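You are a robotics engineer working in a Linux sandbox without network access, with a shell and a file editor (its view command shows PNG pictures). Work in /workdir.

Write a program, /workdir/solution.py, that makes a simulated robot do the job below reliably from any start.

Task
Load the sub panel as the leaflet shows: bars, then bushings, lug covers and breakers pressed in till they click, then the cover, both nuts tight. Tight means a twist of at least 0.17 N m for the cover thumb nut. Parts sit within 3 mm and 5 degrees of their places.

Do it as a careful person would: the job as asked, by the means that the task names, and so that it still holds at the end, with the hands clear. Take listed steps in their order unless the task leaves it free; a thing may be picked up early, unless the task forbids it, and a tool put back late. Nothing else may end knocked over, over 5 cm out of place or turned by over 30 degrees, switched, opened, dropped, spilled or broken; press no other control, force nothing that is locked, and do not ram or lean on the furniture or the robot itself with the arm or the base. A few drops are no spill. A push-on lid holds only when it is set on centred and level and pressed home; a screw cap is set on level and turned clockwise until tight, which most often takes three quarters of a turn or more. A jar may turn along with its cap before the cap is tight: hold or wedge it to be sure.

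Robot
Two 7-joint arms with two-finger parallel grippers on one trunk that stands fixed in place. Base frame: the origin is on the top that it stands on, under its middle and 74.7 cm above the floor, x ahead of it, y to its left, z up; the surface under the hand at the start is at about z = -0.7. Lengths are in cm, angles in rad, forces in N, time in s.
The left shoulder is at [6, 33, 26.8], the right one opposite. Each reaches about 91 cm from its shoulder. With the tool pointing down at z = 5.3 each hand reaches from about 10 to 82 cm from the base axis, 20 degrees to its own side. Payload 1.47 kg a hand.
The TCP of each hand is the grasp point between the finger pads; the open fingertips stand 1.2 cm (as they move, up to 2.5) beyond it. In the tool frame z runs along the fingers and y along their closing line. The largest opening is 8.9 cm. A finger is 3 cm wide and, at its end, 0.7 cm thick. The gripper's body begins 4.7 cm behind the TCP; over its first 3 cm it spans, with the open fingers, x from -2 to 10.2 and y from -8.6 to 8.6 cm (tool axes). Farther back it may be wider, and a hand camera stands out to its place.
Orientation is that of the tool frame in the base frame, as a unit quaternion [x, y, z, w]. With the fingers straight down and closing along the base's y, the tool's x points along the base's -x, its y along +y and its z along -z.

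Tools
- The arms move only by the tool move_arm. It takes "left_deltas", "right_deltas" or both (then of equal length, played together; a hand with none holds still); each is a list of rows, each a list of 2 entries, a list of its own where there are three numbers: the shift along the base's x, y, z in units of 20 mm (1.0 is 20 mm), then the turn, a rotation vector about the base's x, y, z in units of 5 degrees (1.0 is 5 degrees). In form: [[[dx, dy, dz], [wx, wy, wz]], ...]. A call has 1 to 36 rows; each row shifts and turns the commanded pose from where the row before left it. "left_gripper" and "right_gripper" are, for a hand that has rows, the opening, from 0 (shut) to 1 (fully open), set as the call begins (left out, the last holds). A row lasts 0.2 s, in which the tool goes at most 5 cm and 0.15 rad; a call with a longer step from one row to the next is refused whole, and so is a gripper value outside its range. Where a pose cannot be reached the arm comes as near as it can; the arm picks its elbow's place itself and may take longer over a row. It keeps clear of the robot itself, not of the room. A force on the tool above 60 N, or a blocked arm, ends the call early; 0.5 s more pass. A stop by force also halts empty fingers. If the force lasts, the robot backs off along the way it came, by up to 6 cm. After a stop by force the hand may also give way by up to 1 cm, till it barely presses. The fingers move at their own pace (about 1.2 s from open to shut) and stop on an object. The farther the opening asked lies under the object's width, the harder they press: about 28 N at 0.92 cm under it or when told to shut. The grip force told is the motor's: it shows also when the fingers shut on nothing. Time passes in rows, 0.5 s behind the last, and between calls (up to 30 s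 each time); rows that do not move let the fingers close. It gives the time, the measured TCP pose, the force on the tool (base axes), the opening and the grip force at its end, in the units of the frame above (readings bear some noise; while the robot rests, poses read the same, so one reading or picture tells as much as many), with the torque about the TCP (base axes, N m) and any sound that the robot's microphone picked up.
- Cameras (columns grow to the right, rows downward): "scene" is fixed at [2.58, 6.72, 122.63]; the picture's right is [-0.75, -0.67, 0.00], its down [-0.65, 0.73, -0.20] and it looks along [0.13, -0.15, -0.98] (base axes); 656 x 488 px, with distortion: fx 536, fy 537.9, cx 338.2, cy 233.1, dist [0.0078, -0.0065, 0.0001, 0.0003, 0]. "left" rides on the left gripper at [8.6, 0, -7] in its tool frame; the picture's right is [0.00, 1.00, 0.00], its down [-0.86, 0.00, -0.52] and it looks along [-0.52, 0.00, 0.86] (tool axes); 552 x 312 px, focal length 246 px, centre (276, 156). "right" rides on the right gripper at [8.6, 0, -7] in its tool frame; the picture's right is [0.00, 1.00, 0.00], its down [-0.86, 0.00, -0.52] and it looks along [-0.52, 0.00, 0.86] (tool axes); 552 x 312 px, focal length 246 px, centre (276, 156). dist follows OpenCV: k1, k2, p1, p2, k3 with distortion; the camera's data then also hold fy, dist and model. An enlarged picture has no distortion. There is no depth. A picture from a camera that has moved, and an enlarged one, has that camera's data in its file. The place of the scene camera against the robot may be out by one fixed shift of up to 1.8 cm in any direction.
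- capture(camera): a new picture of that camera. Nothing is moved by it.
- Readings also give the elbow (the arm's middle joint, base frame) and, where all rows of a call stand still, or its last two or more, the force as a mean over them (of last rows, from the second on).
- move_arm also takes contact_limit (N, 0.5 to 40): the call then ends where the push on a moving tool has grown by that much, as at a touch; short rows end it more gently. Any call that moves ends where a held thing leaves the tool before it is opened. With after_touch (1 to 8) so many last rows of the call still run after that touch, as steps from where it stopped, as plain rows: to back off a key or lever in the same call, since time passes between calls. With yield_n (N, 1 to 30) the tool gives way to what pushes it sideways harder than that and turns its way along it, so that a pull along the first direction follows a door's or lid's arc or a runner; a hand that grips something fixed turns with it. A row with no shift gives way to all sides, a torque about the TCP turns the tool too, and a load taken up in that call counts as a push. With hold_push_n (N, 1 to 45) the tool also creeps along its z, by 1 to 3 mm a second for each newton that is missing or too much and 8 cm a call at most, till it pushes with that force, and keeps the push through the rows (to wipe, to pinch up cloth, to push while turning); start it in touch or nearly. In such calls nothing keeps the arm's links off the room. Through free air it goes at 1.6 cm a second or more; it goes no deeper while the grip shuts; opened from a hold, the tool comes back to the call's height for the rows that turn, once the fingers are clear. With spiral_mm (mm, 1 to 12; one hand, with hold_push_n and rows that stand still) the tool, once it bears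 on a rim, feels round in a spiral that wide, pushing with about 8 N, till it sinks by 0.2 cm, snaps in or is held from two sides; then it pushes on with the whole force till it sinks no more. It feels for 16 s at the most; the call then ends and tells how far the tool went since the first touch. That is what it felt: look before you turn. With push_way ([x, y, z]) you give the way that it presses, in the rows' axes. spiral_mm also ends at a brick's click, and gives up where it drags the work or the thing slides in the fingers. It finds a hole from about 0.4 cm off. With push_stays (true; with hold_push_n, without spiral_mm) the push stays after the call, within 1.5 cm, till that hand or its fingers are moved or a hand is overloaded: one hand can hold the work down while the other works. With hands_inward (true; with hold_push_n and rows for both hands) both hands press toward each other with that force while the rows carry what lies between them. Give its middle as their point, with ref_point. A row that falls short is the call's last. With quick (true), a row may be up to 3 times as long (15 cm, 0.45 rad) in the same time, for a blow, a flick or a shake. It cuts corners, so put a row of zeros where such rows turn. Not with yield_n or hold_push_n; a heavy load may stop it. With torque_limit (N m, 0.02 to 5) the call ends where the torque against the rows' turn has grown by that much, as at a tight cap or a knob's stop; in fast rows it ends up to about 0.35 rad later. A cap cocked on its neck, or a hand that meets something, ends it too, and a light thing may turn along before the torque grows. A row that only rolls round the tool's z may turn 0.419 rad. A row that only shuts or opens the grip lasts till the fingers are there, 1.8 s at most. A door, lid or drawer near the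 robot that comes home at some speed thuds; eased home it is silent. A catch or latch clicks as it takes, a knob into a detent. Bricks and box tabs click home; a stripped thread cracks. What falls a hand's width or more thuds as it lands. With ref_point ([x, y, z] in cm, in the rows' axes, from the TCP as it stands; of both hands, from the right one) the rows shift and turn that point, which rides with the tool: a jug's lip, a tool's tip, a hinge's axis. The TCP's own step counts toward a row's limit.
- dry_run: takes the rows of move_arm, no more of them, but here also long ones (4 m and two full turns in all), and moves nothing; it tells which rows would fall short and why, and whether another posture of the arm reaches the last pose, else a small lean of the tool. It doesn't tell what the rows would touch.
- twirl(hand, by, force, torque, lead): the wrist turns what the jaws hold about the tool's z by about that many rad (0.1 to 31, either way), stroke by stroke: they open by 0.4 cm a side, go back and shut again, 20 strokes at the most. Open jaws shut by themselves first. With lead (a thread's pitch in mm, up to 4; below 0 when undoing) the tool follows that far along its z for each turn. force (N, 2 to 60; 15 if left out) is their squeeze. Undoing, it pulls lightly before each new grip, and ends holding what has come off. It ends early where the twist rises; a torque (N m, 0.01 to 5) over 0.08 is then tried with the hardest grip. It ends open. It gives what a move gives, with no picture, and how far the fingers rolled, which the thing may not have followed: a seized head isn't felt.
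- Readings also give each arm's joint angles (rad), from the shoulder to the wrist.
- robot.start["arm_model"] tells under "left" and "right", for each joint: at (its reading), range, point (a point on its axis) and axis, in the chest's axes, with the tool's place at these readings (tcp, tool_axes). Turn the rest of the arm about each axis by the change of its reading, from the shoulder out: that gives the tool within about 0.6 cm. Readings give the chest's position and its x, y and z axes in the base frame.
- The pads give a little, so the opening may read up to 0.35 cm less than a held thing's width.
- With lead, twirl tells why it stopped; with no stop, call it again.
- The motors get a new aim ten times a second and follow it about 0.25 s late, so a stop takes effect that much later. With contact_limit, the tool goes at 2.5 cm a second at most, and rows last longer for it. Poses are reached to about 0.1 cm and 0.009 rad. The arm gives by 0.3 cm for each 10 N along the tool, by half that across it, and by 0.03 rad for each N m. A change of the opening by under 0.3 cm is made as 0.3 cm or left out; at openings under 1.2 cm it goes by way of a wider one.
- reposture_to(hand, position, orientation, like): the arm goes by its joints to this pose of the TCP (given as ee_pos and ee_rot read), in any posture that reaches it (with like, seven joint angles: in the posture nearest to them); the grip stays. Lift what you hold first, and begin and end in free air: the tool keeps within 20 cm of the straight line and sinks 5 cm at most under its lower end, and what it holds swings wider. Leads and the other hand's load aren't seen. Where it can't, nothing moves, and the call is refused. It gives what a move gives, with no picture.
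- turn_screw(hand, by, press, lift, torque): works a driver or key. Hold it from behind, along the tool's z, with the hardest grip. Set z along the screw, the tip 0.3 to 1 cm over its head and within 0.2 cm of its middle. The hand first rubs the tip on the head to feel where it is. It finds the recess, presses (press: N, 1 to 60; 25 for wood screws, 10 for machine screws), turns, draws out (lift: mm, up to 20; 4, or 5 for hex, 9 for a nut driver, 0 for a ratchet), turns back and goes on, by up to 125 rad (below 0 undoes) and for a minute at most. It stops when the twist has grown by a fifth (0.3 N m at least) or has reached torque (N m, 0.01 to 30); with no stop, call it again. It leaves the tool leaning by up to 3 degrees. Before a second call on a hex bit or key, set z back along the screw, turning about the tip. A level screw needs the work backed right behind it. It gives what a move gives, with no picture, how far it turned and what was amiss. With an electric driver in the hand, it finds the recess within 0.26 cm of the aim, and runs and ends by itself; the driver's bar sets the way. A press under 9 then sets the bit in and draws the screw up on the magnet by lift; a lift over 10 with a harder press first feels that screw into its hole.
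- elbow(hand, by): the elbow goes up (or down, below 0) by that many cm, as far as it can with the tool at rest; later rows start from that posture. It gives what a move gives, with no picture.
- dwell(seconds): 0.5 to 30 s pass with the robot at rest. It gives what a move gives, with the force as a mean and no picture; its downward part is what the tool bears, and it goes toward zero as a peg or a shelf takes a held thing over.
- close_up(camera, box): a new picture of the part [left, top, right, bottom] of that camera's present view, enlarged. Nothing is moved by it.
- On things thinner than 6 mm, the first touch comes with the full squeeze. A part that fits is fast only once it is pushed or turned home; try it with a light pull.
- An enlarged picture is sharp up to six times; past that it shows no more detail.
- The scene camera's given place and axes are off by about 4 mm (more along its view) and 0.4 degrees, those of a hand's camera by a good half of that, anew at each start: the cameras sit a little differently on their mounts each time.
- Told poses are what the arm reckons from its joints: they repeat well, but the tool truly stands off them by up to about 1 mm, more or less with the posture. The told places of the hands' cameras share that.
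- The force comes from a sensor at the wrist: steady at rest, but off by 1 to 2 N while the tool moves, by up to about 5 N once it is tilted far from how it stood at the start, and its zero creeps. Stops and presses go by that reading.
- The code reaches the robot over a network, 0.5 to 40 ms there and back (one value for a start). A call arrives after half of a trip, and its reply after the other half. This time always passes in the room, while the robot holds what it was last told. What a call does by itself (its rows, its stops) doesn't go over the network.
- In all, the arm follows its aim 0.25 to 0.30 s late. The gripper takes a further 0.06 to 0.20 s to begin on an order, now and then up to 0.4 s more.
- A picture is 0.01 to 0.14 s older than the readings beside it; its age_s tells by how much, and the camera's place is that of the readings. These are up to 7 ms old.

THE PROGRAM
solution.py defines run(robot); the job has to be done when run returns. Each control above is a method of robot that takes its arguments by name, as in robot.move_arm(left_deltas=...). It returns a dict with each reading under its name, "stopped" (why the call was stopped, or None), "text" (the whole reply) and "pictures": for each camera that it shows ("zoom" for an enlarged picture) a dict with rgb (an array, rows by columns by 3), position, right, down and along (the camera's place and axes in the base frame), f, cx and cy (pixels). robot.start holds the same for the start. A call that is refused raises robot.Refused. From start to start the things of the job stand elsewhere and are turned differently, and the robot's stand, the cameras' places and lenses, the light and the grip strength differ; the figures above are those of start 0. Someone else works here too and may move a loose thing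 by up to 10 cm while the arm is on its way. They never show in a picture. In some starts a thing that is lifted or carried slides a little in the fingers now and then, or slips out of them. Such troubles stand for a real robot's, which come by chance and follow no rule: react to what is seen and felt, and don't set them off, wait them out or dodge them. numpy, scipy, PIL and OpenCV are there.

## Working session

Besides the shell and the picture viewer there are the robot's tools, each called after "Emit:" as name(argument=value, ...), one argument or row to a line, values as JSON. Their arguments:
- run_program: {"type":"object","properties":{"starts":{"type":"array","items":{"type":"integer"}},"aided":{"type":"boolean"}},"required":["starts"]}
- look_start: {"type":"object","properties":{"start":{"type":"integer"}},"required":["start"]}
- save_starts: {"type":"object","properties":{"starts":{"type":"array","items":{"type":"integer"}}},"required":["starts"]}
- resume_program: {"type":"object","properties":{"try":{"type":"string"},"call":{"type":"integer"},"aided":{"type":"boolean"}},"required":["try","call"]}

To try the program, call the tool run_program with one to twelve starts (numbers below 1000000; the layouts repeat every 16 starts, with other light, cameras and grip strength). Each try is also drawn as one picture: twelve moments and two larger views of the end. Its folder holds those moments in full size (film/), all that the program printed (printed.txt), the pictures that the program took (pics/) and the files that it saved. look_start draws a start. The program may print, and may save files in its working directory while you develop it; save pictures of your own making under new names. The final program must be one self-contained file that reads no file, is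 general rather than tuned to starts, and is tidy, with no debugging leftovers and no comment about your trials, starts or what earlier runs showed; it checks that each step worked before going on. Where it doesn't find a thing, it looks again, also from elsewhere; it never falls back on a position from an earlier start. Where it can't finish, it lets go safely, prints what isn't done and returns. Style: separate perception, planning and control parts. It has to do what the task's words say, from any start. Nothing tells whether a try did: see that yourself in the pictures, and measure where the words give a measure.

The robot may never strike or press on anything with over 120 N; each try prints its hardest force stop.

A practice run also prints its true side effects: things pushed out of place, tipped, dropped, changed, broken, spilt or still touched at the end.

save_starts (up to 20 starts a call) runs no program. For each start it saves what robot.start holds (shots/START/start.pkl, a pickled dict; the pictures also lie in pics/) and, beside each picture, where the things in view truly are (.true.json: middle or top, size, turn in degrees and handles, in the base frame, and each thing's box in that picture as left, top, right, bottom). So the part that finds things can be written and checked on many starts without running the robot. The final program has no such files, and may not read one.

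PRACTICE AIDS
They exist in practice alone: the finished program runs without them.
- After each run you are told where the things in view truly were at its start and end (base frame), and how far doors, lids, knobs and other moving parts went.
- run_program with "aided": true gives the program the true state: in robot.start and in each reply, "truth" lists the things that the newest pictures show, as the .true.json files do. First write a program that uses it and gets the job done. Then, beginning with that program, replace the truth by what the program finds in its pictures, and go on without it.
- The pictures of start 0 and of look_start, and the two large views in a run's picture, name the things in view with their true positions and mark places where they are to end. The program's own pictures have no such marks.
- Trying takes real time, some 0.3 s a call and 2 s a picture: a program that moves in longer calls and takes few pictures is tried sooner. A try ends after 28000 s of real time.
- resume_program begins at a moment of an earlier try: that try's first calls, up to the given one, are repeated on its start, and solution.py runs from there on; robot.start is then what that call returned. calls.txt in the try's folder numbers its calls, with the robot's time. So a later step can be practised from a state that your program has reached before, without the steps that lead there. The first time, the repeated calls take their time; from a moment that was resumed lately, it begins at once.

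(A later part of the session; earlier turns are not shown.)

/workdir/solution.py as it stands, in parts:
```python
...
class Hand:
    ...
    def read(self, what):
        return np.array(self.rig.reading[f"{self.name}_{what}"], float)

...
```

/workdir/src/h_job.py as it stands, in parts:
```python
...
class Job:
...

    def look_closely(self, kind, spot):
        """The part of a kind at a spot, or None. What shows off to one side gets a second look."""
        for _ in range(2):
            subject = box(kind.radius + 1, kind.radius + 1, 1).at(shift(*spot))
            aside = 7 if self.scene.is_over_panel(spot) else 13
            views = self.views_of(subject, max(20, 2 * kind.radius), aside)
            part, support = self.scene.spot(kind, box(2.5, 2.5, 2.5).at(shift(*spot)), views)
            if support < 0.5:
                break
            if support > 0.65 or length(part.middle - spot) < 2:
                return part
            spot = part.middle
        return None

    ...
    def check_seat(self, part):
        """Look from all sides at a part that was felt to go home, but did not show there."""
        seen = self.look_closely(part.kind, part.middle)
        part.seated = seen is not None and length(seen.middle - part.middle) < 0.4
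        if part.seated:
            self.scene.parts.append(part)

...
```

```bash
cd /workdir && cat src/e_grasp.py
```

```text
# =============================================================================
# Planning: grips, and moves of parts
# =============================================================================

RISE = 9.0      # a hand comes straight down on a part, and lifts it, by this much
STEEPEST = np.cos(np.radians(61))


@dataclass(frozen=True)
class Berth:
    """How much room is left round a grip, and how marginal a grip may be."""

    play: float     # how much wider than the part the fingers open
    margin: float   # how far they keep from all else
    fall: float     # how far above the table they may have to let go
    grips: int = 9  # how many grips from one direction are worth a try

    @property
    def headroom(self):
        """How far the fingers keep above the table."""
        return min(0.25, self.margin)


WIDE, USUAL, SNUG = Berth(1.0, 0.8, 0), Berth(1.0, 0.3, 0), Berth(0.4, 0.1, 0.7, 40)


@dataclass(frozen=True, eq=False)
class Grip:
    """How a hand holds a part; without width, it only bears on it with shut fingers."""

    tool: np.ndarray    # in the part's frame
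    width: float
    cost: float
    settle: float = 0.0  # how much farther the fingertips feel for the ground before they shut

    def opening(self, berth):
        return round(min(OPEN, self.width + berth.play), 1)

    def lowest(self, poses):
        """The height of the gripper's lowest point, with the part at each of the poses."""
        return moved(poses @ self.tool, gripper_corners(self.width))[..., 2].min(-1)


@dataclass
class Reach:
    """A way for a hand to come down on a part that is, or is to be, at a pose."""

    cost: float
    pose: np.ndarray
    posture: np.ndarray     # with the tool raised
    opening: float
    stroke: int = 0         # degrees through which the hand has room to turn a nut there


@dataclass
class Move:
    """One hand takes a part and brings it to its seat, or to a better place on the table."""

    part: Part
    hand: object
    grip: Grip
    take: Reach
    leave: Reach
    seats: bool
    onward: float = 0.0     # the cost of the moves that have to follow
    then: object = None     # the move of the other hand, if that takes the part over in the air

    @property
    def cost(self):
        way = length((self.take.posture - self.leave.posture) * SWEEP)
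        return self.grip.cost + self.take.cost + self.leave.cost + way + self.onward


def by_cost(options):
    return sorted(options, key=lambda option: option.cost)


@lru_cache(maxsize=None)
def gripper_corners(width):
    points = np.concatenate([gripper_points(width, 3.0), gripper_points(min(OPEN, width + 1), 3.0)])
    return points[ConvexHull(points).vertices]


def edge_grip(lean, roll, cost, settle=0.0):
    """A grip on the cover from the inner side of a knob to the edge beside it.

    The pads press at unequal heights, which makes up for the weight of the far side.
    """
    knob, edge = np.array([0, KNOB_Y - 1.08, 2.5]), np.array([0, 9.0, 0])
    _, across, up = turn("x", -lean)[:3, :3].T
    width = (edge - knob) @ across
    tips = knob + across * width / 2 - up * (2.15 - 0.7 * settle) / up[2]
    tool = shift(*tips) @ turn("x", 180 - lean) @ turn("z", roll) @ shift(z=-fingertip(width))
    return Grip(tool, round(width, 2), cost, settle)


@lru_cache(maxsize=None)
def seating_grips(kind):
    """The grips with which a part can be set into the panel."""
    width = 2 * kind.faces[0].halves[0, 1]
    behind_tips = shift(z=-fingertip(width))
    grips = [Grip(shift(x, y, z) @ turn("y", 180 + lean) @ turn("z", roll) @ behind_tips,
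                  width, abs(x) + 1.5 * abs(y) + abs(lean) / 10)
             for x, y, z in kind.holds for lean in kind.leans
             for roll in ((0, 180) if kind.folds in (1, 2) else (0,))]
    if kind is COVER:
        grips += [edge_grip(lean, roll, cost, settle) for roll in (0, 180)
                  for lean, cost, settle in ((11, 0, 0), (7, 3, 0), (4, 10, 0.6))]
    return grips


def fingertip_grip(lean, x, y):
    """The shut fingertips set down on the origin, or a little beside it."""
    tool = shift(x, y) @ turn("x", 180 + lean) @ shift(0, -0.6 * np.sign(lean), -fingertip(0))
    return Grip(tool, 0, abs(lean) / 8 + abs(x) + abs(y))


PRESSING = [fingertip_grip(lean, 0, 0) for lean in (0, -8, 8, -15, 15)]
DRAGGING = [fingertip_grip(lean, x, y) for lean in (0, -28, 28)
            for x in (0, -0.5, 0.5, -1, 1) for y in (0, -0.4, 0.4)]
FINGERTIPS = box(1.55, 0.9, 0.1).at(shift(z=fingertip(0)))


def face_grips(kind, face, facing, step):
    """Grips on a face from one direction that give the pads enough to hold."""
    frame, half, is_round = next(face.solids())
    width, spans = 2 * half[1], (0.4 if is_round else half[0], half[2])
    x, z = (a.ravel() for a in np.meshgrid(*[stations(h + 0.1, 0.15) for h in spans]))
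    patch = moved(inverse(facing), np.stack([x, 0 * x, z], 1))
    for aside in spread(6.299, step):
        under = patch[np.abs(patch[:, 0] - aside) < 1.5]
        for depth in (0.7, 0.85, 1.0, 1.2, 1.45, 1.8, 2.3, 3.0) if len(under) else ():
            tip = under[:, 2].min() + depth
            held = under[under[:, 2] < tip]
            area = 4 * np.prod(spans) * len(held) / len(patch)
            centre = moved(frame @ facing, held).mean(0)
            lever = length((centre - kind.middle[:3, 3]) @ frame[:3, [0, 2]])
            if area > 0.35 + 0.15 * lever and depth < np.ptp(under[:, 2]) + 0.8:
                cost = (3 + 0.8 * lever) / min(area, 5) + 0.1 * abs(aside - held[:, 0].mean())
                yield Grip(frame @ facing @ shift(aside, 0, tip - fingertip(width)), width, cost)


@lru_cache(maxsize=None)
def carrying_grips(kind):
    """For each way of turning the tool against the part, its grips, the firmest first."""
    if kind is COVER:
        return [[grip] for grip in seating_grips(kind)]
    fineness = 1 + (kind.folds not in (1, 2))
    ways = [by_cost(face_grips(kind, face, turn("y", pitch), 0.7 / fineness))
            for face in kind.faces for pitch in np.arange(0, 360, 15 / fineness)]
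    return [[replace(grip, tool=grip.tool @ turn("z", roll)) for grip in grips]
            for grips in ways if grips for roll in (0, 180)]


@lru_cache(maxsize=None)
def passing_grips(kind):
    """Pairs of grips that share a part which is too thin to be turned over on the table.

    The first comes from below the part or from its side, the second from above.
    """
    def grip(tips, width):
        return Grip(tips @ shift(z=-fingertip(width)), width, 0)

    frame, (long, wide, high), is_round = next(kind.faces[0].solids())
    if is_round:
        gives = [frame @ shift(z=-0.08), frame @ shift(z=-1.58) @ ON_SIDE @ shift(z=0.7)]
        gets = [frame @ shift(z=0.08) @ turn(axis, 180) for axis in "xy"]
        return [(grip(gives[a], 2 * wide), grip(gets[b], 2 * wide))
                for a, b in ((0, 0), (0, 1), (1, 0))]
    if long < 4:
        return []
    get = grip(frame @ shift(x=-2.0, z=-0.1) @ turn("y", 180), 2 * wide)
    return [(grip(frame @ shift(x=x) @ turn("x", angle) @ shift(z=depth - 0.3), 2 * half), get)
            for x in (2.3, 4.5)
            for angle, half, depth in ((0, wide, high), (90, high, wide), (-90, high, wide))]


def points_down(tools, slant=0.6):
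    """Whether each tool points down enough, with its closing line level enough."""
    return (tools[..., 2, 2] < -STEEPEST) & (np.abs(tools[..., 2, 1]) < slant)


def spares_part(kind, grip, pose):
    """Whether the fingers come down clear of the part, and shut on nothing but the face to hold."""
    tool, shape = pose @ grip.tool, kind.shape.at(pose)
    descent = np.array([backed_off(tool, height) for height in np.arange(0, 6, 0.5)])
    shutting = moved(tool, fingers_shape(grip.width + 0.4).skin(0.4))
    coming = moved(descent, fingers_shape(grip.width + 1.0).skin(0.6))
    return shape.distance(shutting, 1).min() > 0.15 and shape.distance(coming, 1).min() > 0.3


def backed_off(tools, height):
    """The tool poses raised by a height, in such a way that a part stays between the pads.

    Beside a column, whose foot bulges, the tool goes along its own axis.
    """
    tools, ways = tools.copy(), UP - tools[..., :3, 1] * tools[..., 2:3, 1]
    ways = np.where(COLUMNS.distance(tools[..., None, :3, 3]) < 8, -tools[..., :3, 2], ways)
    tools[..., :3, 3] += height * ways / ways[..., 2:]
    return tools


def cargo_points(opening, load=Shape()):
    """Points all over a hand and what it holds, in the tool's frame."""
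    points = gripper_points(round(opening, 1))[::3]
    return np.concatenate([points, load.skin(1.5)]) if len(load.poses) else points


def with_strokes(reaches):
    """Those of the reaches, 10 degrees apart, about which the hand can turn to and fro."""
    for stroke, reach in itertools.product((90, 60, 30), reaches):
        steps = (stroke + 10) // 20
        beside = sum(abs(heading(inverse(reach.pose) @ r.pose)) < 10 * steps + 5 for r in reaches)
        if beside > 2 * steps and abs(reach.posture[6]) < 2.7 - np.radians(stroke) / 2:
            yield replace(reach, stroke=stroke, cost=reach.cost + (90 - stroke) / 5)


class Planner:
    """Chooses hands, grips and postures; the idle arm is taken to be parked."""

    def __init__(self, hands, scene):
        self.hands, self.scene = hands, scene
        self.spurned = []   # poses of the tool at which something went wrong
        self.slippery = []  # grips with which the present part was lost
        self.beaten_tracks = {hand: deque(maxlen=12) for hand in hands}

    def space(self, hand, but=None, other_posture=PARKED, headroom=0.0):
        other = next(h for h in self.hands if h is not hand).chain
        return Space(hand.chain, self.scene.room(but, headroom),
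                     other.balls(other_posture[None])[0], other.radii)

    def route(self, hand, start, goal, opening, part=None, held=None, other_posture=PARKED):
        """The stops on a clear way for an arm, above anything that may lie about unseen."""
        load = Shape() if part is None else part.kind.shape.at(held)
        space = self.space(hand, part, other_posture, headroom=4.5)
        stops = space.route(start, goal, cargo_points(opening, load), self.beaten_tracks[hand])
        self.beaten_tracks[hand].extend([start, *stops[:-1]])
        return stops

    def is_passable(self, move):
        """Whether the arm has a way to the part, and on from there with it."""
        hand, grip, take = move.hand, move.grip, move.take
        try:
            self.route(hand, hand.posture, take.posture, take.opening)
            if grip.width:
                self.route(hand, take.posture, move.leave.posture, grip.width, move.part,
                           inverse(grip.tool))
        except NoWay:
            self.spurned.append(take.pose @ grip.tool)
            return False
        return True

    def viewpoint(self, hand, eye, target):
        """A posture from which the hand's camera looks at the target, or None."""
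        space = self.space(hand)
        for _, _, track in space.tracks(looking(eye, target)[:, None], hand.posture):
            if abs(track[0, 0]) < 2.4 and space.clearance(track, cargo_points(OPEN))[0] > 2.5:
                return track[0]
        return None

    def elbow_room(self, part, tools, opening, margin):
        """How far the gripper stays from all but the part, at each of the tool poses."""
        place = tools[:, :3, 3].mean(0)
        near = (self.scene.obstacles(part) + KEEP_OUT).near(place, 22)
        if not self.scene.is_over_panel(place):
            near += box(15.25, 8.75, (FLOOR, RIM)).at(self.scene.panel)
        room = near.distance(moved(tools, cargo_points(opening)), 1.5).min(1)
        for height, spacing in ((0, 0.35 if margin < 0.3 else 0.7), (2.5, 0.8), (5, 0.8)):
            clear = room > margin
            if clear.any():
                points = moved(backed_off(tools[clear], height), gripper_points(opening, spacing))
                room[clear] = np.minimum(room[clear], near.distance(points, 1.5).min(1))
        return room

    def reaches(self, hand, part, grip, poses, berth):
        """The hand's best way to each of the part's poses that it can reach with the grip."""
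        tools, opening = poses @ grip.tool, grip.opening(berth)
        in_reach = length(tools[:, :3, 3] - hand.chain.shoulder) < 88
        usable = np.flatnonzero(points_down(tools) & in_reach)
        if len(usable):
            ground = self.scene.ground(part.kind, poses[0])
            usable = usable[grip.lowest(poses[usable]) > ground + berth.headroom]
        if len(usable):
            room = self.elbow_room(part, tools[usable], opening, berth.margin)
            usable, room = usable[room > berth.margin], room[room > berth.margin]
        if not len(usable):
            return []
        paths = np.stack([backed_off(tools[usable], h) for h in (RISE, RISE / 2, 0)], 1)
        cameras, best = (paths[:, 0] @ CAMERA)[:, :3, 3], {}
        hidden = CASE.at(self.scene.panel).hides((poses[0] @ part.kind.middle)[:3, 3], cameras)
        for cost, k, track in self.space(hand, part).tracks(paths):
            failures = sum(mismatch(tool, paths[k, -1], 4) < 1.5 for tool in self.spurned)
            if k not in best and failures < 2:
                cost += 2 / (room[k] + 0.15) + 5 * abs(paths[k, -1, 2, 1]) + 4 * hidden[k]
                cost += 5 * failures + 2 * sum(other.width == grip.width for other in self.slippery)
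                best[k] = Reach(cost, poses[usable[k]], track[0], opening)
        return by_cost(best.values())

    def way_out(self, part, grip):
        """The shortest clear shift along the table that gets the part out from under the panel."""
        overhang = box(15.75, 9.25, (-1, RIM)).at(self.scene.panel)
        near = self.scene.things(part).near(part.middle, 25)
        body = part.shape.skin(0.5)
        if overhang.distance(body).min() > 0 or part.middle[2] > self.scene.table + FLOOR:
            return np.zeros(3)
        load = np.concatenate([body, moved(part.pose @ grip.tool, gripper_points(grip.width))])
        room = min(0.2, near.distance(load).min() - 0.05)
        ways = np.array([(self.scene.panel @ turn("z", a))[:3, 0] for a in range(0, 360, 10)])
        for far in np.arange(0.4, 8, 0.4):
            ways = ways[near.distance(load + far * ways[:, None], 1).min(1, initial=1) > room]
            out = overhang.distance(body + far * ways[:, None]).min(1, initial=1)
            if (out > 0).any():
                return far * ways[np.argmax(out)]
        return np.zeros(3)

    def placings(self, part, seat):
        """For each hand and grip, the best way into the seat that keeps it in sight."""
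        goals = self.scene.panel @ raised(seat.pose, seat.proud) @ part.kind.spins
        case, found = CASE.at(self.scene.panel), []
        for hand, grip in itertools.product(self.hands, seating_grips(part.kind)):
            eyes = (goals @ grip.tool @ CAMERA)[:, :3, 3]
            in_sight = [not case.hides(eye, goals[:1, :3, 3] + 0.5 * UP)[0] for eye in eyes]
            leaves = self.reaches(hand, part, grip, goals[in_sight], USUAL if seat.thread else SNUG)
            if seat.thread:
                leaves = by_cost(with_strokes(leaves))
            found += [(hand, grip, leave) for leave in leaves[:1]]
        return found

    def free_spots(self, part, hands):
        """Open places on the table that the hands all reach, the handiest first."""
        scene = self.scene
        x, y = np.meshgrid(np.arange(12, 66, 2.0), np.arange(-70, 71, 2.0))
        spots = np.stack([x.ravel(), y.ravel(), np.full(x.size, scene.table)], 1)
        near = scene.obstacles(part) + COLUMNS + BULK.at(scene.panel)
        size = length(part.kind.corners[:, :2]).max()
        room, headroom = (near.distance(spots + (0, 0, z), 25) for z in (1, 10))
        stretch = np.max([np.abs(length((spots - h.chain.shoulder)[:, :2]) - 42) for h in hands], 0)
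        cost = (0.6 * np.maximum(0, size + 7 - room) + 0.3 * np.maximum(0, 12 - headroom)
                + 0.3 * np.maximum(0, stretch - 12) + 0.02 * length(spots - part.middle)
                + 0.03 * length(spots - scene.panel[:3, 3]))
        cost[(room < size + 1.5) | (stretch > 28) | (scene.top.distance(spots) > -12)] = np.inf
        for _ in range(8):
            if np.isfinite(cost.min()):
                spot = spots[np.argmin(cost)]
                cost[length(spots - spot) < 7] = np.inf
                yield shift(*spot)

    def takings(self, hand, part, pose, lying, berth):
        """Grips with which the hand can lift the part from a pose, and lay it as it is to lie."""
        poses, ground = pose @ part.kind.spins, self.scene.ground(part.kind, pose)
        space, found = self.space(hand, part), []
        for grips in carrying_grips(part.kind):
            tool = grips[0].tool
            usable = poses[points_down(poses @ tool) & points_down(lying @ tool, 0.1)]
            if len(usable) and space.tracks((usable[::len(usable) // 9 + 1] @ tool)[:, None]):
                grips = [g for g in grips if g.lowest(lying) > 0.3 - berth.fall
                         and g.lowest(usable).max() > ground + berth.headroom]
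                some = grips[:3] + grips[3::len(grips) // berth.grips + 1]
                options = ((grip, take) for grip in some
                           for take in self.reaches(hand, part, grip, usable, berth)[:1]
                           if spares_part(part.kind, grip, take.pose))
                found += itertools.islice(options, 1)
        return sorted(found, key=lambda f: f[0].cost + f[1].cost)[:4]

    def stagings(self, hand, part, pose, lying, partners, berth):
        """Moves of the part from a pose to open places that the partners reach too, best first."""
        takings = self.takings(hand, part, pose, lying, berth)
        for spot in self.free_spots(part, {hand, *partners}) if takings else ():
            goals, moves = np.array([spot @ turn("z", a) @ lying for a in range(0, 360, 30)]), []
            for grip, take in takings:
                fall = np.clip(0.6 - grip.lowest(lying), 0, berth.fall)
                moves += [Move(part, hand, grip, take, leave, False)
                          for leave in self.reaches(hand, part, grip, raised(goals, fall), WIDE)]
            while moves:
                best = by_cost(moves)[0]
                yield best
                moves = [m for m in moves if length(gap(best.leave.pose, m.leave.pose)[3:]) > 1.2]

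    def presentings(self, hand, part, grip, poses):
        """By the pose's number: cost and postures of a straight way to the part in the air."""
        space, cargo, found = self.space(hand, part), cargo_points(grip.opening(USUAL)), {}
        paths = np.stack([poses @ grip.tool @ shift(z=-back) for back in (RISE, RISE / 2, 0)], 1)
        for cost, k, track in space.tracks(paths):
            if k not in found and space.clearance(track, cargo).min() > 2.5:
                found[k] = cost, track
        return found

    def meetings(self, part, giver, give, taker, get):
        """Pairs of reaches with which both hands hold the part, low over open table first."""
        ways = np.array([turn("z", yaw) @ turn("x", tilt) @ turn("z", roll)
                         for yaw in range(0, 360, 30) for tilt in (45, 90)
                         for roll in range(0, 360, 90)])
        for hand, grip in ((giver, give), (taker, get)):
            along = (ways @ grip.tool)[:, :3, 2]
            ways = ways[(along[:, 2] < 0.1) & (along[:, 1] * hand.chain.side < -0.3)]
        spots = [raised(spot, 16) for spot in self.free_spots(part, self.hands)]
        for spot in spots + [shift(x, 0, self.scene.table + 26) for x in (40, 30)]:
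            poses = spot @ ways
            offers = self.presentings(giver, part, give, poses)
            accepts = self.presentings(taker, part, get, poses) if offers else {}
            shared = offers.keys() & accepts.keys()
            for k in sorted(shared, key=lambda k: offers[k][0] + accepts[k][0]):
                offer = Reach(offers[k][0], poses[k], offers[k][1][-1], give.opening(USUAL))
                accept = Reach(accepts[k][0], poses[k], accepts[k][1][0], get.opening(USUAL))
                space = self.space(taker, part, offer.posture)
                if space.link_clearance(accept.posture[None])[0] > 2.5:
                    yield offer, accept

    def passes(self, part, pose, berth):
        """For each hand, a move that passes the part to the other, to be set down upright."""
        upright = np.array([turn("z", a) @ part.kind.lying(SAME) for a in range(0, 360, 30)])
        for giver, taker in (self.hands, self.hands[::-1]):
            moves = (Move(part, giver, give, take, offer, False, accept.cost + leave.cost,
                          Move(part, taker, get, accept, leave, False))
                     for give, get in passing_grips(part.kind)
                     for take in self.reaches(giver, part, give, pose @ part.kind.spins, berth)[:1]
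                     for hands in (self.hands, [taker]) for spot in self.free_spots(part, hands)
                     for leave in self.reaches(taker, part, get, spot @ upright, WIDE)[:1]
                     for offer, accept in self.meetings(part, giver, give, taker, get))
            yield from itertools.islice(moves, 1)

    def with_onward_costs(self, moves, placings, stops):
        """Those of the moves from which the seat can be reached with so many more stops."""
        for move in moves:
            pose = self.scene.settled(move.part.kind, move.leave.pose)
            for onward in by_cost(self.first_moves(move.part, pose, placings, stops))[:1]:
                yield replace(move, onward=onward.cost)

    def first_moves(self, part, pose, placings, stops, berth=USUAL):
        """The first moves on ways from a pose to the seat, with so many stops on the table."""
        kind, seaters = part.kind, {hand for hand, _, _ in placings}
        if not stops:
            return [Move(part, hand, grip, take, leave, True) for hand, grip, leave in placings
                    if pose[2, 2] > 0.8
                    for take in self.reaches(hand, part, grip, pose @ kind.spins, berth)[:1]]
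        attitudes = sorted(kind.attitudes, key=lambda a: (-round(a[2, 2]), -a[2, :3] @ pose[2, :3]))
        for attitude in attitudes:
            if attitude[2, 2] < max(pose[2, 2], 2 - stops) - 0.6:
                break
            moves = []
            for hand in self.hands:
                options = self.stagings(hand, part, pose, kind.lying(attitude),
                                        () if hand in seaters or stops > 1 else seaters, berth)
                options = itertools.islice(options, 24 if stops == 1 else 8)
                if stops <= 2:
                    options = self.with_onward_costs(options, placings, stops - 1)
                moves += itertools.islice(options, 3)
            if moves:
                return moves
        return list(self.passes(part, pose, berth)) if stops == 1 else []

    def touches(self, part, grips):
        """Moves that set a hand's shut fingertips on top of the part, the best first."""
        top = part.top @ turn("z", heading(self.scene.panel))
        poses, moves = np.array([top @ turn("z", a) for a in range(0, 360, 10)]), []
        for hand, grip in itertools.product(self.hands, grips):
            for reach in self.reaches(hand, part, grip, poses, SNUG):
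                tool = inverse(part.pose) @ reach.pose @ grip.tool
                take = replace(reach, pose=part.pose)
                moves.append(Move(part, hand, replace(grip, tool=tool), take, take, False))
        return sorted(moves, key=lambda m: m.cost + length(m.take.posture - m.hand.posture))

    def drags(self, part):
        """Moves that draw the part by its top out of a tight place; the hand may turn.

        The fingertips have to bear on it behind its middle, or it would tip.
        """
        def openness(step):
            return near.distance(part.middle + step[:3] + np.outer((0, 2), UP)).mean()

        def is_clear(move, path):
            tools = path @ move.grip.tool
            return (near.distance(moved(path, body), 1).min() > room
                    and self.elbow_room(part, tools, 0, SNUG.margin).min() > SNUG.margin
                    and len(self.reaches(move.hand, part, move.grip, path, SNUG)) == len(path))

        near = (self.scene.obstacles(part) + COLUMNS).near(part.middle, 25)
        body, shares, found = part.kind.shape.skin(0.5), np.linspace(0, 1, 11)[:, None], []
        room = min(0.2, near.distance(moved(part.pose, body)).min() - 0.05)
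        steps = [(*far * turn("z", a)[:3, 0], 0, 0, yaw) for a in range(0, 360, 10)
                 for far in (1.2, 2, 3, 5) for yaw in (0, -0.25, 0.25, -0.5, 0.5)]
        steps = np.array(sorted(steps, key=openness, reverse=True))
        useful = np.array([openness(step) for step in steps]) > openness(np.zeros(3)) + 0.2
        heels = part.top[:3, 3] - 0.5 * steps[:, :3] / length(steps[:, :3])[:, None]
        for move in self.touches(part, DRAGGING)[:40]:
            tool = part.pose @ move.grip.tool
            ends = np.flatnonzero(useful & (FINGERTIPS.at(tool).distance(heels) < 0))
            paths = ((k, nudged(part.top, shares * steps[k]) @ inverse(part.top) @ part.pose)
                     for k in ends)
            options = ((k, replace(move, leave=replace(move.take, pose=path[-1])))
                       for k, path in paths if is_clear(move, path))
            found += itertools.islice(options, 1)
        return [move for _, move in sorted(found, key=lambda option: option[0])]

    def move(self, parts, seat, stops=0):
        """The next move toward the seat, for whichever of the parts gets there most easily.

        The part is to make at least so many stops on the table.
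        """
        placings = self.placings(parts[0], seat)
        if not placings:
            raise Stuck(f"no hand reaches the seat of the {seat.kind.name}")
        plans = (*itertools.product((USUAL, SNUG), range(stops, 3)), (USUAL, 3), (SNUG, 3))
        lifts = (by_cost(move for part in parts
                         for move in self.first_moves(part, part.pose, placings, count, berth))
                 for berth, count in plans)
        for moves in itertools.chain(lifts, map(self.drags, parts)):
            for move in filter(self.is_passable, moves[:12]):
                return move
        raise Stuck(f"no hand can get hold of the {seat.kind.name}")

    def hemmed_in(self, part):
        """Whether the part will be hard to get hold of once the cover is on."""
        cover = COVER.shape.at(raised(self.scene.panel, RIM))
        later = Planner(self.hands, replace(self.scene, fixtures=self.scene.fixtures + cover))
        upright = part.kind.lying(SAME)
        return cover.distance(part.middle, 20) < 16 and not any(
            later.takings(hand, part, part.pose, upright, USUAL) for hand in self.hands)
```

```bash
cd /workdir && python3 - <<'E'
import re
p='src/h_job.py'; s=open(p).read()
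s=s.replace('''    def look_closely(self, kind, spot):''','''    def look_closely(self, kind, spot, least_support=0.5):''')
s=s.replace('''            if support < 0.5:
                break''','''            if support < least_support:
                break''')
s=s.replace('''self.look_closely(part.kind, part.middle)
        part.seated''','''self.look_closely(part.kind, part.middle, least_support=0.4)
        part.seated''')
open(p,'w').write(s)
E
dev/mk.sh; grep -n "least_support" solution.py; cp -r src data/src_w14a
```

```text
2863:    def look_closely(self, kind, spot, least_support=0.5):
2870:            if support < least_support:
2918:        seen = self.look_closely(part.kind, part.middle, least_support=0.4)
```

Emit:
run_program(
  starts=[125,126,127,128,129,130],
)

```text
start 125: the program ran to its end; ended at 2148 s after 1469 calls; force stops 0; side effects: none; picture: runs/064_start125/film.png
truly, at the start (base frame, cm): silver neutral bar middle [43.9, -63.7, -0.1], turned 20.0 degrees; copper ground bar middle [46.6, -48.1, -0.1], turned -83.0 degrees; gray panel cover middle [36.5, 15.6, 1.8], turned -99.0 degrees; black double breaker middle [55.5, -54.2, 1.6], turned -135.0 degrees; gray single breaker middle [7.4, -48.7, 0.4], turned -41.0 degrees; black single breaker middle [10.4, -60.1, 0.4], turned 164.0 degrees; gray double breaker middle [26.7, -45.5, 1.6], turned 106.0 degrees; white single breaker middle [37.7, -53.8, 0.4], turned -162.0 degrees; black single breaker middle [22.9, -62.4, 0.4], turned -124.0 degrees; black cable bushing middle [15.1, -8.8, 0.3], turned 63.0 degrees; yellow lug cover middle [50.3, 2.0, 0.2], turned -22.0 degrees; cover thumb nut middle [48.2, -23.3, -0.1], turned -81.0 degrees; black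 cable bushing middle [15.9, -24.3, 0.3], turned -40.0 degrees; yellow lug cover middle [39.7, -40.7, 0.2], turned 42.0 degrees; cover thumb nut middle [45.9, -7.7, -0.1], turned 56.0 degrees; panel cover rest middle [42.4, 10.5, -0.2], turned -94.0 degrees
truly, at the end (base frame, cm): copper ground bar middle [23.3, -23.6, 4.4], turned 88.0 degrees; gray panel cover middle [29.6, -23.9, 9.3], turned 88.0 degrees; black double breaker middle [29.9, -16.2, 6.9], turned -93.0 degrees; gray single breaker middle [29.8, -20.1, 6.9], turned -93.0 degrees; black single breaker middle [29.2, -32.7, 7.1], turned -92.0 degrees; gray double breaker middle [29.5, -26.4, 6.9], turned -92.0 degrees; white single breaker middle [29.3, -30.2, 6.9], turned -93.0 degrees; black single breaker middle [29.6, -22.6, 6.9], turned -93.0 degrees; yellow lug cover middle [27.5, -11.0, 4.1], turned 178.0 degrees; cover thumb nut middle [37.3, -10.6, 9.1], turned 162.0 degrees; yellow lug cover middle [32.7, -11.2, 4.1], turned -2.0 degrees; cover thumb nut middle [21.9, -37.2, 9.1], turned -103.0 degrees
Looking again: the part slipped out of the fingers.
Looking again: the bushing has been moved.
Looking again: the fingers did not get to the 15 A breaker.
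Looking again: the fingers did not get to the 15 A breaker.
The panel is loaded and both nuts are tight.

start 126: the program ran to its end; ended at 1848 s after 1209 calls; force stops 0; side effects: none; picture: runs/064_start126/film.png
truly, at the start (base frame, cm): silver neutral bar middle [22.7, -8.9, 0.1], turned -30.0 degrees; copper ground bar middle [56.0, -17.6, 0.1], turned -131.0 degrees; gray panel cover middle [26.6, 56.2, 1.8], turned 20.0 degrees; black double breaker middle [21.6, -22.4, 1.8], turned 41.0 degrees; gray single breaker middle [35.0, -31.3, 0.5], turned -42.0 degrees; black single breaker middle [43.5, -23.3, 0.5], turned 36.0 degrees; gray double breaker middle [37.9, -9.9, 1.8], turned 113.0 degrees; white single breaker middle [9.2, 14.2, 0.5], turned -161.0 degrees; black single breaker middle [46.0, 0.0, 0.5], turned 77.0 degrees; black cable bushing middle [17.5, 20.4, 0.4], turned 66.0 degrees; yellow lug cover middle [37.9, 29.7, 0.3], turned 128.0 degrees; cover thumb nut middle [28.9, 35.4, 0.0], turned -36.0 degrees; black cable bushing middle [42.6, 24.0, 0.4], turned -120.0 degrees; yellow lug cover middle [45.7, 16.6, 0.3], turned 132.0 degrees; cover thumb nut middle [49.6, 11.2, 0.0], turned -51.0 degrees; leaflet middle [64.1, 12.3, 12.5], turned -97.0 degrees
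truly, at the end (base frame, cm): copper ground bar middle [22.9, 13.6, 4.6], turned 85.0 degrees; gray panel cover middle [29.2, 13.0, 9.5], turned -95.0 degrees; black double breaker middle [29.9, 20.6, 7.1], turned -95.0 degrees; gray single breaker middle [29.5, 16.8, 7.1], turned -96.0 degrees; black single breaker middle [29.3, 14.3, 7.1], turned -95.0 degrees; gray double breaker middle [28.9, 10.5, 7.1], turned -96.0 degrees; white single breaker middle [28.6, 6.7, 7.1], turned -96.0 degrees; black single breaker middle [28.3, 4.2, 7.1], turned -95.0 degrees; yellow lug cover middle [27.8, 26.0, 4.2], turned 175.0 degrees; cover thumb nut middle [20.8, 0.2, 9.2], turned 133.0 degrees; black cable bushing middle [31.0, 0.2, 1.7], turned -44.0 degrees; yellow lug cover middle [33.0, 25.5, 4.2], turned 85.0 degrees; cover thumb nut middle [37.5, 25.9, 9.2], turned 154.0 degrees
Looking again: the part slipped out of the fingers.
The panel is loaded and both nuts are tight.

start 127: the program ran to its end; ended at 2602 s after 1732 calls; force stops 0; side effects: none; picture: runs/064_start127/film.png
truly, at the start (base frame, cm): silver neutral bar middle [52.9, -9.3, 0.4], turned 155.0 degrees; copper ground bar middle [41.1, -4.8, 0.4], turned 113.0 degrees; gray panel cover middle [20.2, 65.7, 2.0], turned -7.0 degrees; black double breaker middle [2.4, 12.6, 2.1], turned 73.0 degrees; gray single breaker middle [24.5, -29.8, 0.8], turned 170.0 degrees; black single breaker middle [16.2, -10.1, 0.8], turned -133.0 degrees; gray double breaker middle [29.3, -3.3, 2.1], turned 106.0 degrees; white single breaker middle [42.9, -21.7, 0.8], turned -171.0 degrees; black single breaker middle [42.1, 16.0, 0.8], turned 43.0 degrees; black cable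 bushing middle [37.0, 29.6, 0.7], turned 143.0 degrees; yellow lug cover middle [41.9, 36.1, 0.6], turned -128.0 degrees; cover thumb nut middle [35.3, 35.6, 0.3], turned -149.0 degrees; black cable bushing middle [36.5, 44.6, 0.7], turned 91.0 degrees; yellow lug cover middle [42.3, 41.9, 0.6], turned -1.0 degrees; cover thumb nut middle [18.2, 42.9, 0.3], turned -165.0 degrees; panel cover rest middle [27.1, 58.6, 0.3], turned -67.0 degrees
truly, at the end (base frame, cm): gray panel cover middle [25.8, 19.4, 9.8], turned 96.0 degrees; black double breaker middle [25.1, 27.0, 7.4], turned -84.0 degrees; gray single breaker middle [25.5, 23.2, 7.4], turned -84.0 degrees; black single breaker middle [25.7, 20.7, 7.4], turned -85.0 degrees; gray double breaker middle [26.1, 16.9, 7.4], turned -84.0 degrees; white single breaker middle [26.5, 13.1, 7.4], turned -85.0 degrees; black single breaker middle [26.7, 10.5, 7.4], turned -85.0 degrees; black cable bushing middle [24.1, 6.6, 2.0], turned -149.0 degrees; yellow lug cover middle [22.0, 31.9, 4.5], turned -84.0 degrees; cover thumb nut middle [20.1, 5.2, 9.5], turned 170.0 degrees; black cable bushing middle [30.1, 7.1, 2.0], turned -91.0 degrees; yellow lug cover middle [27.2, 32.4, 4.5], turned -174.0 degrees; cover thumb nut middle [31.6, 33.6, 9.5], turned 0.0 degrees
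Looking again: the part slipped out of the fingers.
Looking again: the part slipped out of the fingers.
Looking again: the part slipped out of the fingers.
Looking again: the part slipped out of the fingers.
Looking again: the part slipped out of the fingers.
Looking again: the part slipped out of the fingers.
The panel is loaded and both nuts are tight.

start 128: the program ran to its end; ended at 1937 s after 1248 calls; force stops 0; side effects: none; picture: runs/064_start128/film.png
truly, at the start (base frame, cm): silver neutral bar middle [40.3, -51.8, 0.1], turned -90.0 degrees; copper ground bar middle [44.2, -18.8, 0.1], turned -120.0 degrees; gray panel cover middle [46.5, 40.3, 2.0], turned 97.0 degrees; black double breaker middle [17.4, -26.0, 1.8], turned -105.0 degrees; black single breaker middle [34.5, -36.9, 0.6], turned 126.0 degrees; gray double breaker middle [43.7, 1.6, 1.8], turned -25.0 degrees; white single breaker middle [32.6, -49.4, 0.6], turned 158.0 degrees; black single breaker middle [56.9, -32.6, 0.6], turned -87.0 degrees; black cable bushing middle [15.5, 16.5, 0.5], turned -164.0 degrees; yellow lug cover middle [26.6, 14.6, 0.4], turned -109.0 degrees; cover thumb nut middle [34.6, 14.2, 0.1], turned -70.0 degrees; black cable bushing middle [15.1, -5.7, 0.5], turned -180.0 degrees; yellow lug cover middle [39.8, 16.9, 0.4], turned 157.0 degrees; cover thumb nut middle [25.5, 20.1, 0.1], turned -80.0 degrees; leaflet middle [63.5, -1.4, 12.6], turned -90.0 degrees
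truly, at the end (base frame, cm): copper ground bar middle [22.2, -2.9, 4.6], turned -90.0 degrees; gray panel cover middle [28.7, -2.9, 9.5], turned 90.0 degrees; black double breaker middle [28.6, 4.8, 7.2], turned -90.0 degrees; gray single breaker middle [28.6, 0.9, 7.2], turned -90.0 degrees; black single breaker middle [28.5, -11.8, 7.2], turned -90.0 degrees; gray double breaker middle [28.5, -5.4, 7.2], turned -90.0 degrees; white single breaker middle [28.5, -9.2, 7.2], turned -90.0 degrees; black single breaker middle [28.5, -1.6, 7.2], turned -90.0 degrees; cover thumb nut middle [21.4, -16.4, 9.3], turned -73.0 degrees; yellow lug cover middle [31.2, 9.9, 4.3], turned 0.0 degrees; cover thumb nut middle [35.7, 10.7, 9.3], turned -136.0 degrees
The panel is loaded and both nuts are tight.

start 129: the program ran to its end; ended at 2095 s after 1352 calls; force stops 0; side effects: none; picture: runs/064_start129/film.png
truly, at the start (base frame, cm): silver neutral bar middle [59.6, -41.2, 0.6], turned 49.0 degrees; copper ground bar middle [41.8, -19.8, 0.6], turned -65.0 degrees; gray panel cover middle [38.6, 32.6, 2.4], turned -14.0 degrees; black double breaker middle [23.4, -36.0, 2.3], turned 97.0 degrees; black single breaker middle [38.2, -51.9, 1.0], turned 85.0 degrees; gray double breaker middle [41.3, -6.4, 2.3], turned -146.0 degrees; white single breaker middle [39.6, -32.7, 1.0], turned 99.0 degrees; black single breaker middle [16.4, -49.5, 1.0], turned 128.0 degrees; black cable bushing middle [29.5, 14.9, 0.9], turned -60.0 degrees; yellow lug cover middle [18.3, -3.3, 0.8], turned 72.0 degrees; cover thumb nut middle [24.2, 17.3, 0.5], turned -101.0 degrees; black cable bushing middle [36.4, 13.8, 0.9], turned 15.0 degrees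; cover thumb nut middle [46.4, 11.4, 0.5], turned -20.0 degrees; panel cover rest middle [39.4, 26.7, 0.5], turned -88.0 degrees; leaflet middle [63.2, -11.3, 13.0], turned -96.0 degrees
truly, at the end (base frame, cm): silver neutral bar middle [35.0, -8.4, 5.1], turned 86.0 degrees; copper ground bar middle [22.4, -7.4, 5.1], turned 85.0 degrees; gray panel cover middle [28.6, -7.8, 10.0], turned 86.0 degrees; black double breaker middle [29.3, -0.3, 7.6], turned -94.0 degrees; gray single breaker middle [29.0, -4.1, 7.6], turned -94.0 degrees; black single breaker middle [28.8, -6.7, 7.6], turned -94.0 degrees; gray double breaker middle [28.5, -10.4, 7.6], turned -94.0 degrees; white single breaker middle [28.2, -14.2, 7.6], turned -95.0 degrees; black single breaker middle [28.0, -16.8, 7.6], turned -94.0 degrees; black cable bushing middle [24.7, -20.2, 2.2], turned -8.0 degrees; cover thumb nut middle [20.5, -20.9, 9.7], turned 20.0 degrees; black cable bushing middle [30.7, -20.7, 2.2], turned -4.0 degrees; cover thumb nut middle [36.8, 5.1, 9.7], turned -19.0 degrees
Looking again: the neutral bar has been moved.
The panel is loaded and both nuts are tight.

start 130: the program ran to its end; ended at 2669 s after 1793 calls; force stops 0; side effects: none; picture: runs/064_start130/film.png
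truly, at the start (base frame, cm): silver neutral bar middle [57.1, -22.1, 0.2], turned -88.0 degrees; copper ground bar middle [47.2, -0.1, 0.2], turned -93.0 degrees; gray panel cover middle [44.8, 56.3, 2.1], turned -17.0 degrees; black double breaker middle [32.3, -23.5, 1.9], turned -50.0 degrees; gray single breaker middle [29.6, -8.7, 0.7], turned -44.0 degrees; black single breaker middle [19.5, -30.7, 0.7], turned -153.0 degrees; gray double breaker middle [44.2, 23.3, 1.9], turned -5.0 degrees; white single breaker middle [12.5, -9.1, 0.7], turned -81.0 degrees; black single breaker middle [49.3, -19.5, 0.7], turned 97.0 degrees; black cable bushing middle [41.7, 6.1, 0.6], turned -128.0 degrees; yellow lug cover middle [12.5, 24.4, 0.5], turned 66.0 degrees; cover thumb nut middle [18.3, 26.7, 0.2], turned 108.0 degrees; black cable bushing middle [6.5, 21.9, 0.6], turned -42.0 degrees; yellow lug cover middle [45.1, 34.1, 0.5], turned 21.0 degrees; cover thumb nut middle [24.9, 33.2, 0.2], turned 67.0 degrees; leaflet middle [64.8, 19.4, 12.7], turned -87.0 degrees
truly, at the end (base frame, cm): silver neutral bar middle [35.5, 15.5, 4.7], turned -86.0 degrees; copper ground bar middle [22.9, 14.6, 4.7], turned 94.0 degrees; gray panel cover middle [29.1, 15.2, 9.6], turned 94.0 degrees; black double breaker middle [28.7, 22.7, 7.2], turned -86.0 degrees; gray single breaker middle [28.9, 18.9, 7.2], turned -86.0 degrees; black single breaker middle [29.7, 6.2, 7.2], turned -86.0 degrees; gray double breaker middle [29.3, 12.5, 7.2], turned -87.0 degrees; white single breaker middle [29.6, 8.7, 7.2], turned -86.0 degrees; black single breaker middle [29.1, 16.3, 7.2], turned -86.0 degrees; black cable bushing middle [33.0, 2.7, 1.9], turned -16.0 degrees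; cover thumb nut middle [35.4, 29.1, 9.4], turned 123.0 degrees; yellow lug cover middle [30.9, 28.0, 4.4], turned 4.0 degrees; cover thumb nut middle [23.0, 1.0, 9.4], turned 129.0 degrees
Looking again: the lug cover has been moved.
Looking again: the part slipped out of the fingers.
Looking again: the part slipped out of the fingers.
Looking again: the part slipped out of the fingers.
Looking again: the part slipped out of the fingers.
Trying again: the 15 A breaker does not click in.
The panel is loaded and both nuts are tight.
```

```bash
cd /workdir && ls runs/064_start125 && grep -n -i "click" runs/064_start125/calls.txt | head -40; head -5 runs/064_start125/calls.txt | cut -c1-300
```

```text
calls.txt
film
film.png
pics
printed.txt
solution.py
1 1.9 s reposture_to
2 3.5 s reposture_to
3 5.9 s reposture_to
4 7.6 s reposture_to
5 9.1 s reposture_to
```

```bash
cd /workdir && cat src/f_control.py
```

```text
# =============================================================================
# Control: the hands and their cameras
# =============================================================================

GIVE = np.array([0.017, 0.017, 0.033])  # how far the arm yields, in cm to the newton
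THREAD_PITCH = 0.1
TIGHT = 0.24    # N m, with a margin over the 0.17 that is asked for


class Rig:
    """The link to the robot, with its newest readings."""

    def __init__(self, robot):
        self.robot, self.reading, self.clicks = robot, robot.start, 0
        self.slipped = False    # whether the loss of the part that was gripped last has been told
        self.hands = {name: Hand(self, name) for name in ("left", "right")}

    def call(self, tool, **arguments):
        """Run one of the robot's controls, and take note of its readings, clicks and slips."""
        try:
            reply = getattr(self.robot, tool)(**arguments)
        except self.robot.Refused as refusal:
            raise Refusal(f"{tool} was refused: {refusal}") from None
        if "left_ee_pos" in reply:
            self.reading = reply
        self.clicks += any(line.startswith("heard") and ("snap" in line or "click" in line)
                           for line in reply["text"].splitlines())
        if "left the tool" in (reply.get("stopped") or ""):
            if not self.slipped:
                self.slipped = True
                raise Lost("the part slipped out of the fingers")
            if tool == "reposture_to":
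                return self.call(tool, **arguments)
        return reply

    def other(self, hand):
        return next(h for h in self.hands.values() if h is not hand)


class Hand:
    """One arm with its gripper and camera."""

    def __init__(self, rig, name):
        self.rig, self.name = rig, name
        self.chain = Chain(rig.reading, name)
        self.lens = Lens()

    def read(self, what):
        return np.array(self.rig.reading[f"{self.name}_{what}"], float)

    @property
    def pose(self):
        pose = shift(*self.read("ee_pos"))
        pose[:3, :3] = Rotation.from_quat(self.read("ee_rot")).as_matrix()
        return pose

    @property
    def posture(self):
        return self.read("joint angles")

    @property
    def opening(self):
        return float(self.read("opening"))

    @property
    def height(self):
        return self.read("ee_pos")[2]

    @property
    def force(self):
        return self.read("wrist_force")

    @property
    def holding(self):
        return self.read("grip_force") > 8 and self.opening > 0.4

    def play(self, steps, opening=None, **options):
        """Run rows given as shifts in cm and rotation vectors in rad."""
        rows = [[(step[:3] / 2).tolist(), (np.degrees(step[3:]) / 5).tolist()] for step in steps]
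        options[f"{self.name}_deltas"] = rows
        if opening is not None:
            options[f"{self.name}_gripper"] = float(np.clip(opening / OPEN, 0, 1))
        return self.rig.call("move_arm", **options)

    def advance(self, goal, pace, **options):
        """Go straight to a pose, at most pace cm a row; tell why it stopped short, if it did."""
        step = gap(self.pose, goal)
        count = int(max(length(step[:3]) / pace, length(step[3:]) / 0.14)) + 1
        for first in range(0, count, 36):
            stopped = self.play([step / count] * min(36, count - first), **options)["stopped"]
            if stopped:
                return stopped
        return None

    def glide(self, goal, pace=2.0):
        """Go straight to a pose through free air."""
        stopped = self.advance(goal, pace)
        if stopped:
            raise Trouble(f"the {self.name} arm was stopped: {stopped}")

    def align(self, goal):
        """Go to a pose, and make up for what the arm stays off it."""
        for _ in range(3):
            if length(gap(self.pose, goal)[:2]) > 0.03 or abs(gap(self.pose, goal)[2]) > 0.1:
                self.advance(goal, 0.3, contact_limit=8.0)

    def feel(self, goal, limit=6.0, pace=0.15):
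        """Go slowly toward a pose till something is in the way; tell how far short it ended."""
        self.advance(goal, pace, contact_limit=limit)
        return self.height - goal[2, 3]

    def bear(self, push, idle):
        """One step toward pushing straight down with a force, and giving way sideways.

        Idle is the force reading in free air. Tells the load that the tool then bears.
        """
        steps = np.zeros((3, 6))
        steps[0, :3] = (self.force - idle - (0, 0, push)) * GIVE
        self.play(steps)
        return self.force - idle

    def sink(self, goal, idle, push=4.0):
        """Bear down lightly while the tool gets nearer to a pose; tell how far short it stays."""
        heights = [np.inf, np.inf, self.height]
        while heights[-3] - heights[-1] > 0.04 and heights[-1] > goal[2, 3]:
            self.bear(push, idle)
            heights.append(self.height)
        return heights[-1] - goal[2, 3]

    def spiral(self):
        self.play(np.zeros((6, 6)), hold_push_n=8, spiral_mm=3, push_way=[0, 0, -1])

    def find_way_in(self, goal, lead):
        """Lower the tool lightly toward a pose, and feel round about it till the part goes in.

        Gives the force reading of the free tool.
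        """
        idle, entered = self.force, min(lead / 2, 0.55)
        for along in (0, -0.12, 0.12):
            aim = shift(*goal[:2, 0] * along) @ goal
            self.align(raised(aim, lead + 0.3))
            self.feel(raised(aim, -0.2), 3.0, 0.06)
            if all(self.sink(goal, idle, push) > entered for push in (4.0, 7.5)):
                self.spiral()
            if self.sink(goal, idle) < entered and length(gap(self.pose, goal)[:2]) < 0.45:
                return idle
            self.relax(idle)
            self.glide(raised(self.pose, goal[2, 3] + lead + 0.6 - self.height))
        raise Trouble("the part does not go into its seat")

    def press(self, lowest, idle, most=49):
        """Push ever harder while the tool is above a height; tell whether something clicked."""
        clicks, load = self.rig.clicks, 0.0
        for _ in range(20):
            load = self.bear(min(load + 8, most + 4), idle)[2]
            at_limit = self.rig.reading["stopped"] or load > most or self.height < lowest
            if self.rig.clicks > clicks or at_limit:
                break
        return self.rig.clicks > clicks

    def screw_down(self, goal, thread, width, degrees):
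        """Turn a nut down its stud, stroke by stroke; tell whether it got tight at its place.

        On its way back the hand gives way to the side push that it felt during the stroke.
        """
        start = raised(goal, thread) @ turn("z", -degrees / 2)
        stroke = np.array([0, 0, -THREAD_PITCH, 0, 0, -2 * np.pi]) * degrees / 360
        self.set_opening(width + 1.0)
        back = gap(self.pose, start)
        for count in range(15 * 360 // degrees):
            self.play([back / 12] * 12)
            idle = self.force
            self.set_opening(width - 1.2)
            if not self.holding:
                return False
            gripped, descent = self.force, count * THREAD_PITCH * degrees / 360
            stroke[2] *= descent < thread
            stopped = self.play([stroke / 6] * 6, torque_limit=TIGHT / 2)["stopped"]
            if stopped and self.tighten():
                return descent > thread / 2
            push = (gripped + self.force) / 2 - idle
            self.set_opening(width + 1.0)
            back = gap(self.pose, raised(start, -min(descent, thread)))
            if not stopped:
                back[:2], back[3:] = (push * GIVE / 2)[:2], -stroke[3:]
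        return False

    def tighten(self):
        """Twist the gripped nut; tell whether it twice stood up to the full torque."""
        tries = (self.rig.call("twirl", hand=self.name, by=0.6, lead=10 * THREAD_PITCH,
                               torque=TIGHT)
                 for _ in range(2))
        return all("rose to the torque" in (reply["stopped"] or "") for reply in tries)

    def relax(self, idle):
        for _ in range(5):
            if length(self.force - idle) > 2.5:
                self.bear(0, idle)

    def set_opening(self, opening):
        return self.play([np.zeros(6)], opening)

    def grasp(self, width):
        """Shut the fingers firmly; tell whether they have stopped on something of that width."""
        self.set_opening(max(0.0, width - 1.2))
        self.rig.slipped = False
        return self.holding and abs(self.opening - width + 0.1) < 0.35

    def swing(self, end, start=None):
        """Go by the joints to a posture, in stretches short enough to foresee."""
        start = self.posture if start is None else start
        pose = self.chain.tool(end[None])[0]
        stretch = np.abs((end - start) * SWEEP).max()
        if stretch < 1.0:
            try:
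                stopped = self.rig.call(
                    "reposture_to", hand=self.name, position=pose[:3, 3].tolist(),
                    orientation=Rotation.from_matrix(pose[:3, :3]).as_quat().tolist(),
                    like=end.tolist())["stopped"]
                if stopped:
                    raise Trouble(f"the {self.name} arm was stopped: {stopped}")
                return
            except Refusal:
                if stretch < 0.15:
                    return self.glide(pose)
        self.swing((start + end) / 2, start)
        self.swing(end, (start + end) / 2)

    def picture(self, window=None):
        """A picture of the whole view, or of a window (left, top, right, bottom) of it."""
        if window is None:
            shot = self.rig.call("capture", camera=self.name)["pictures"][self.name]
        else:
            reply = self.rig.call("close_up", camera=self.name, box=[float(w) for w in window])
            shot = reply["pictures"]["zoom"]
        return View(shot, self.lens, self.pose, self.opening, self.posture)

    def tiles(self):
        """Four enlarged pictures that make up the whole view."""
        return [self.picture((x, y, x + 276, y + 156)) for y in (0, 156) for x in (0, 276)]

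    def focus(self, shape, margin):
        """An enlarged picture of a shape, with a margin in cm round it."""
        local = moved(inverse(self.pose @ CAMERA), shape.skin(1.0))
        pixels = (276, 156) + 246 * local[:, :2] / np.maximum(local[:, 2:], 2)
        border = 246 * margin / max(2, local[:, 2].mean())
        low, high = np.clip([pixels.min(0) - border, pixels.max(0) + border], 0, (552, 312))
        size = np.array([552, 312]) * max(1 / 6, *((high - low) / (552, 312)))
        corner = np.clip((low + high - size) / 2, 0, (552, 312) - size)
        return self.picture((*corner, *(corner + size)))
```

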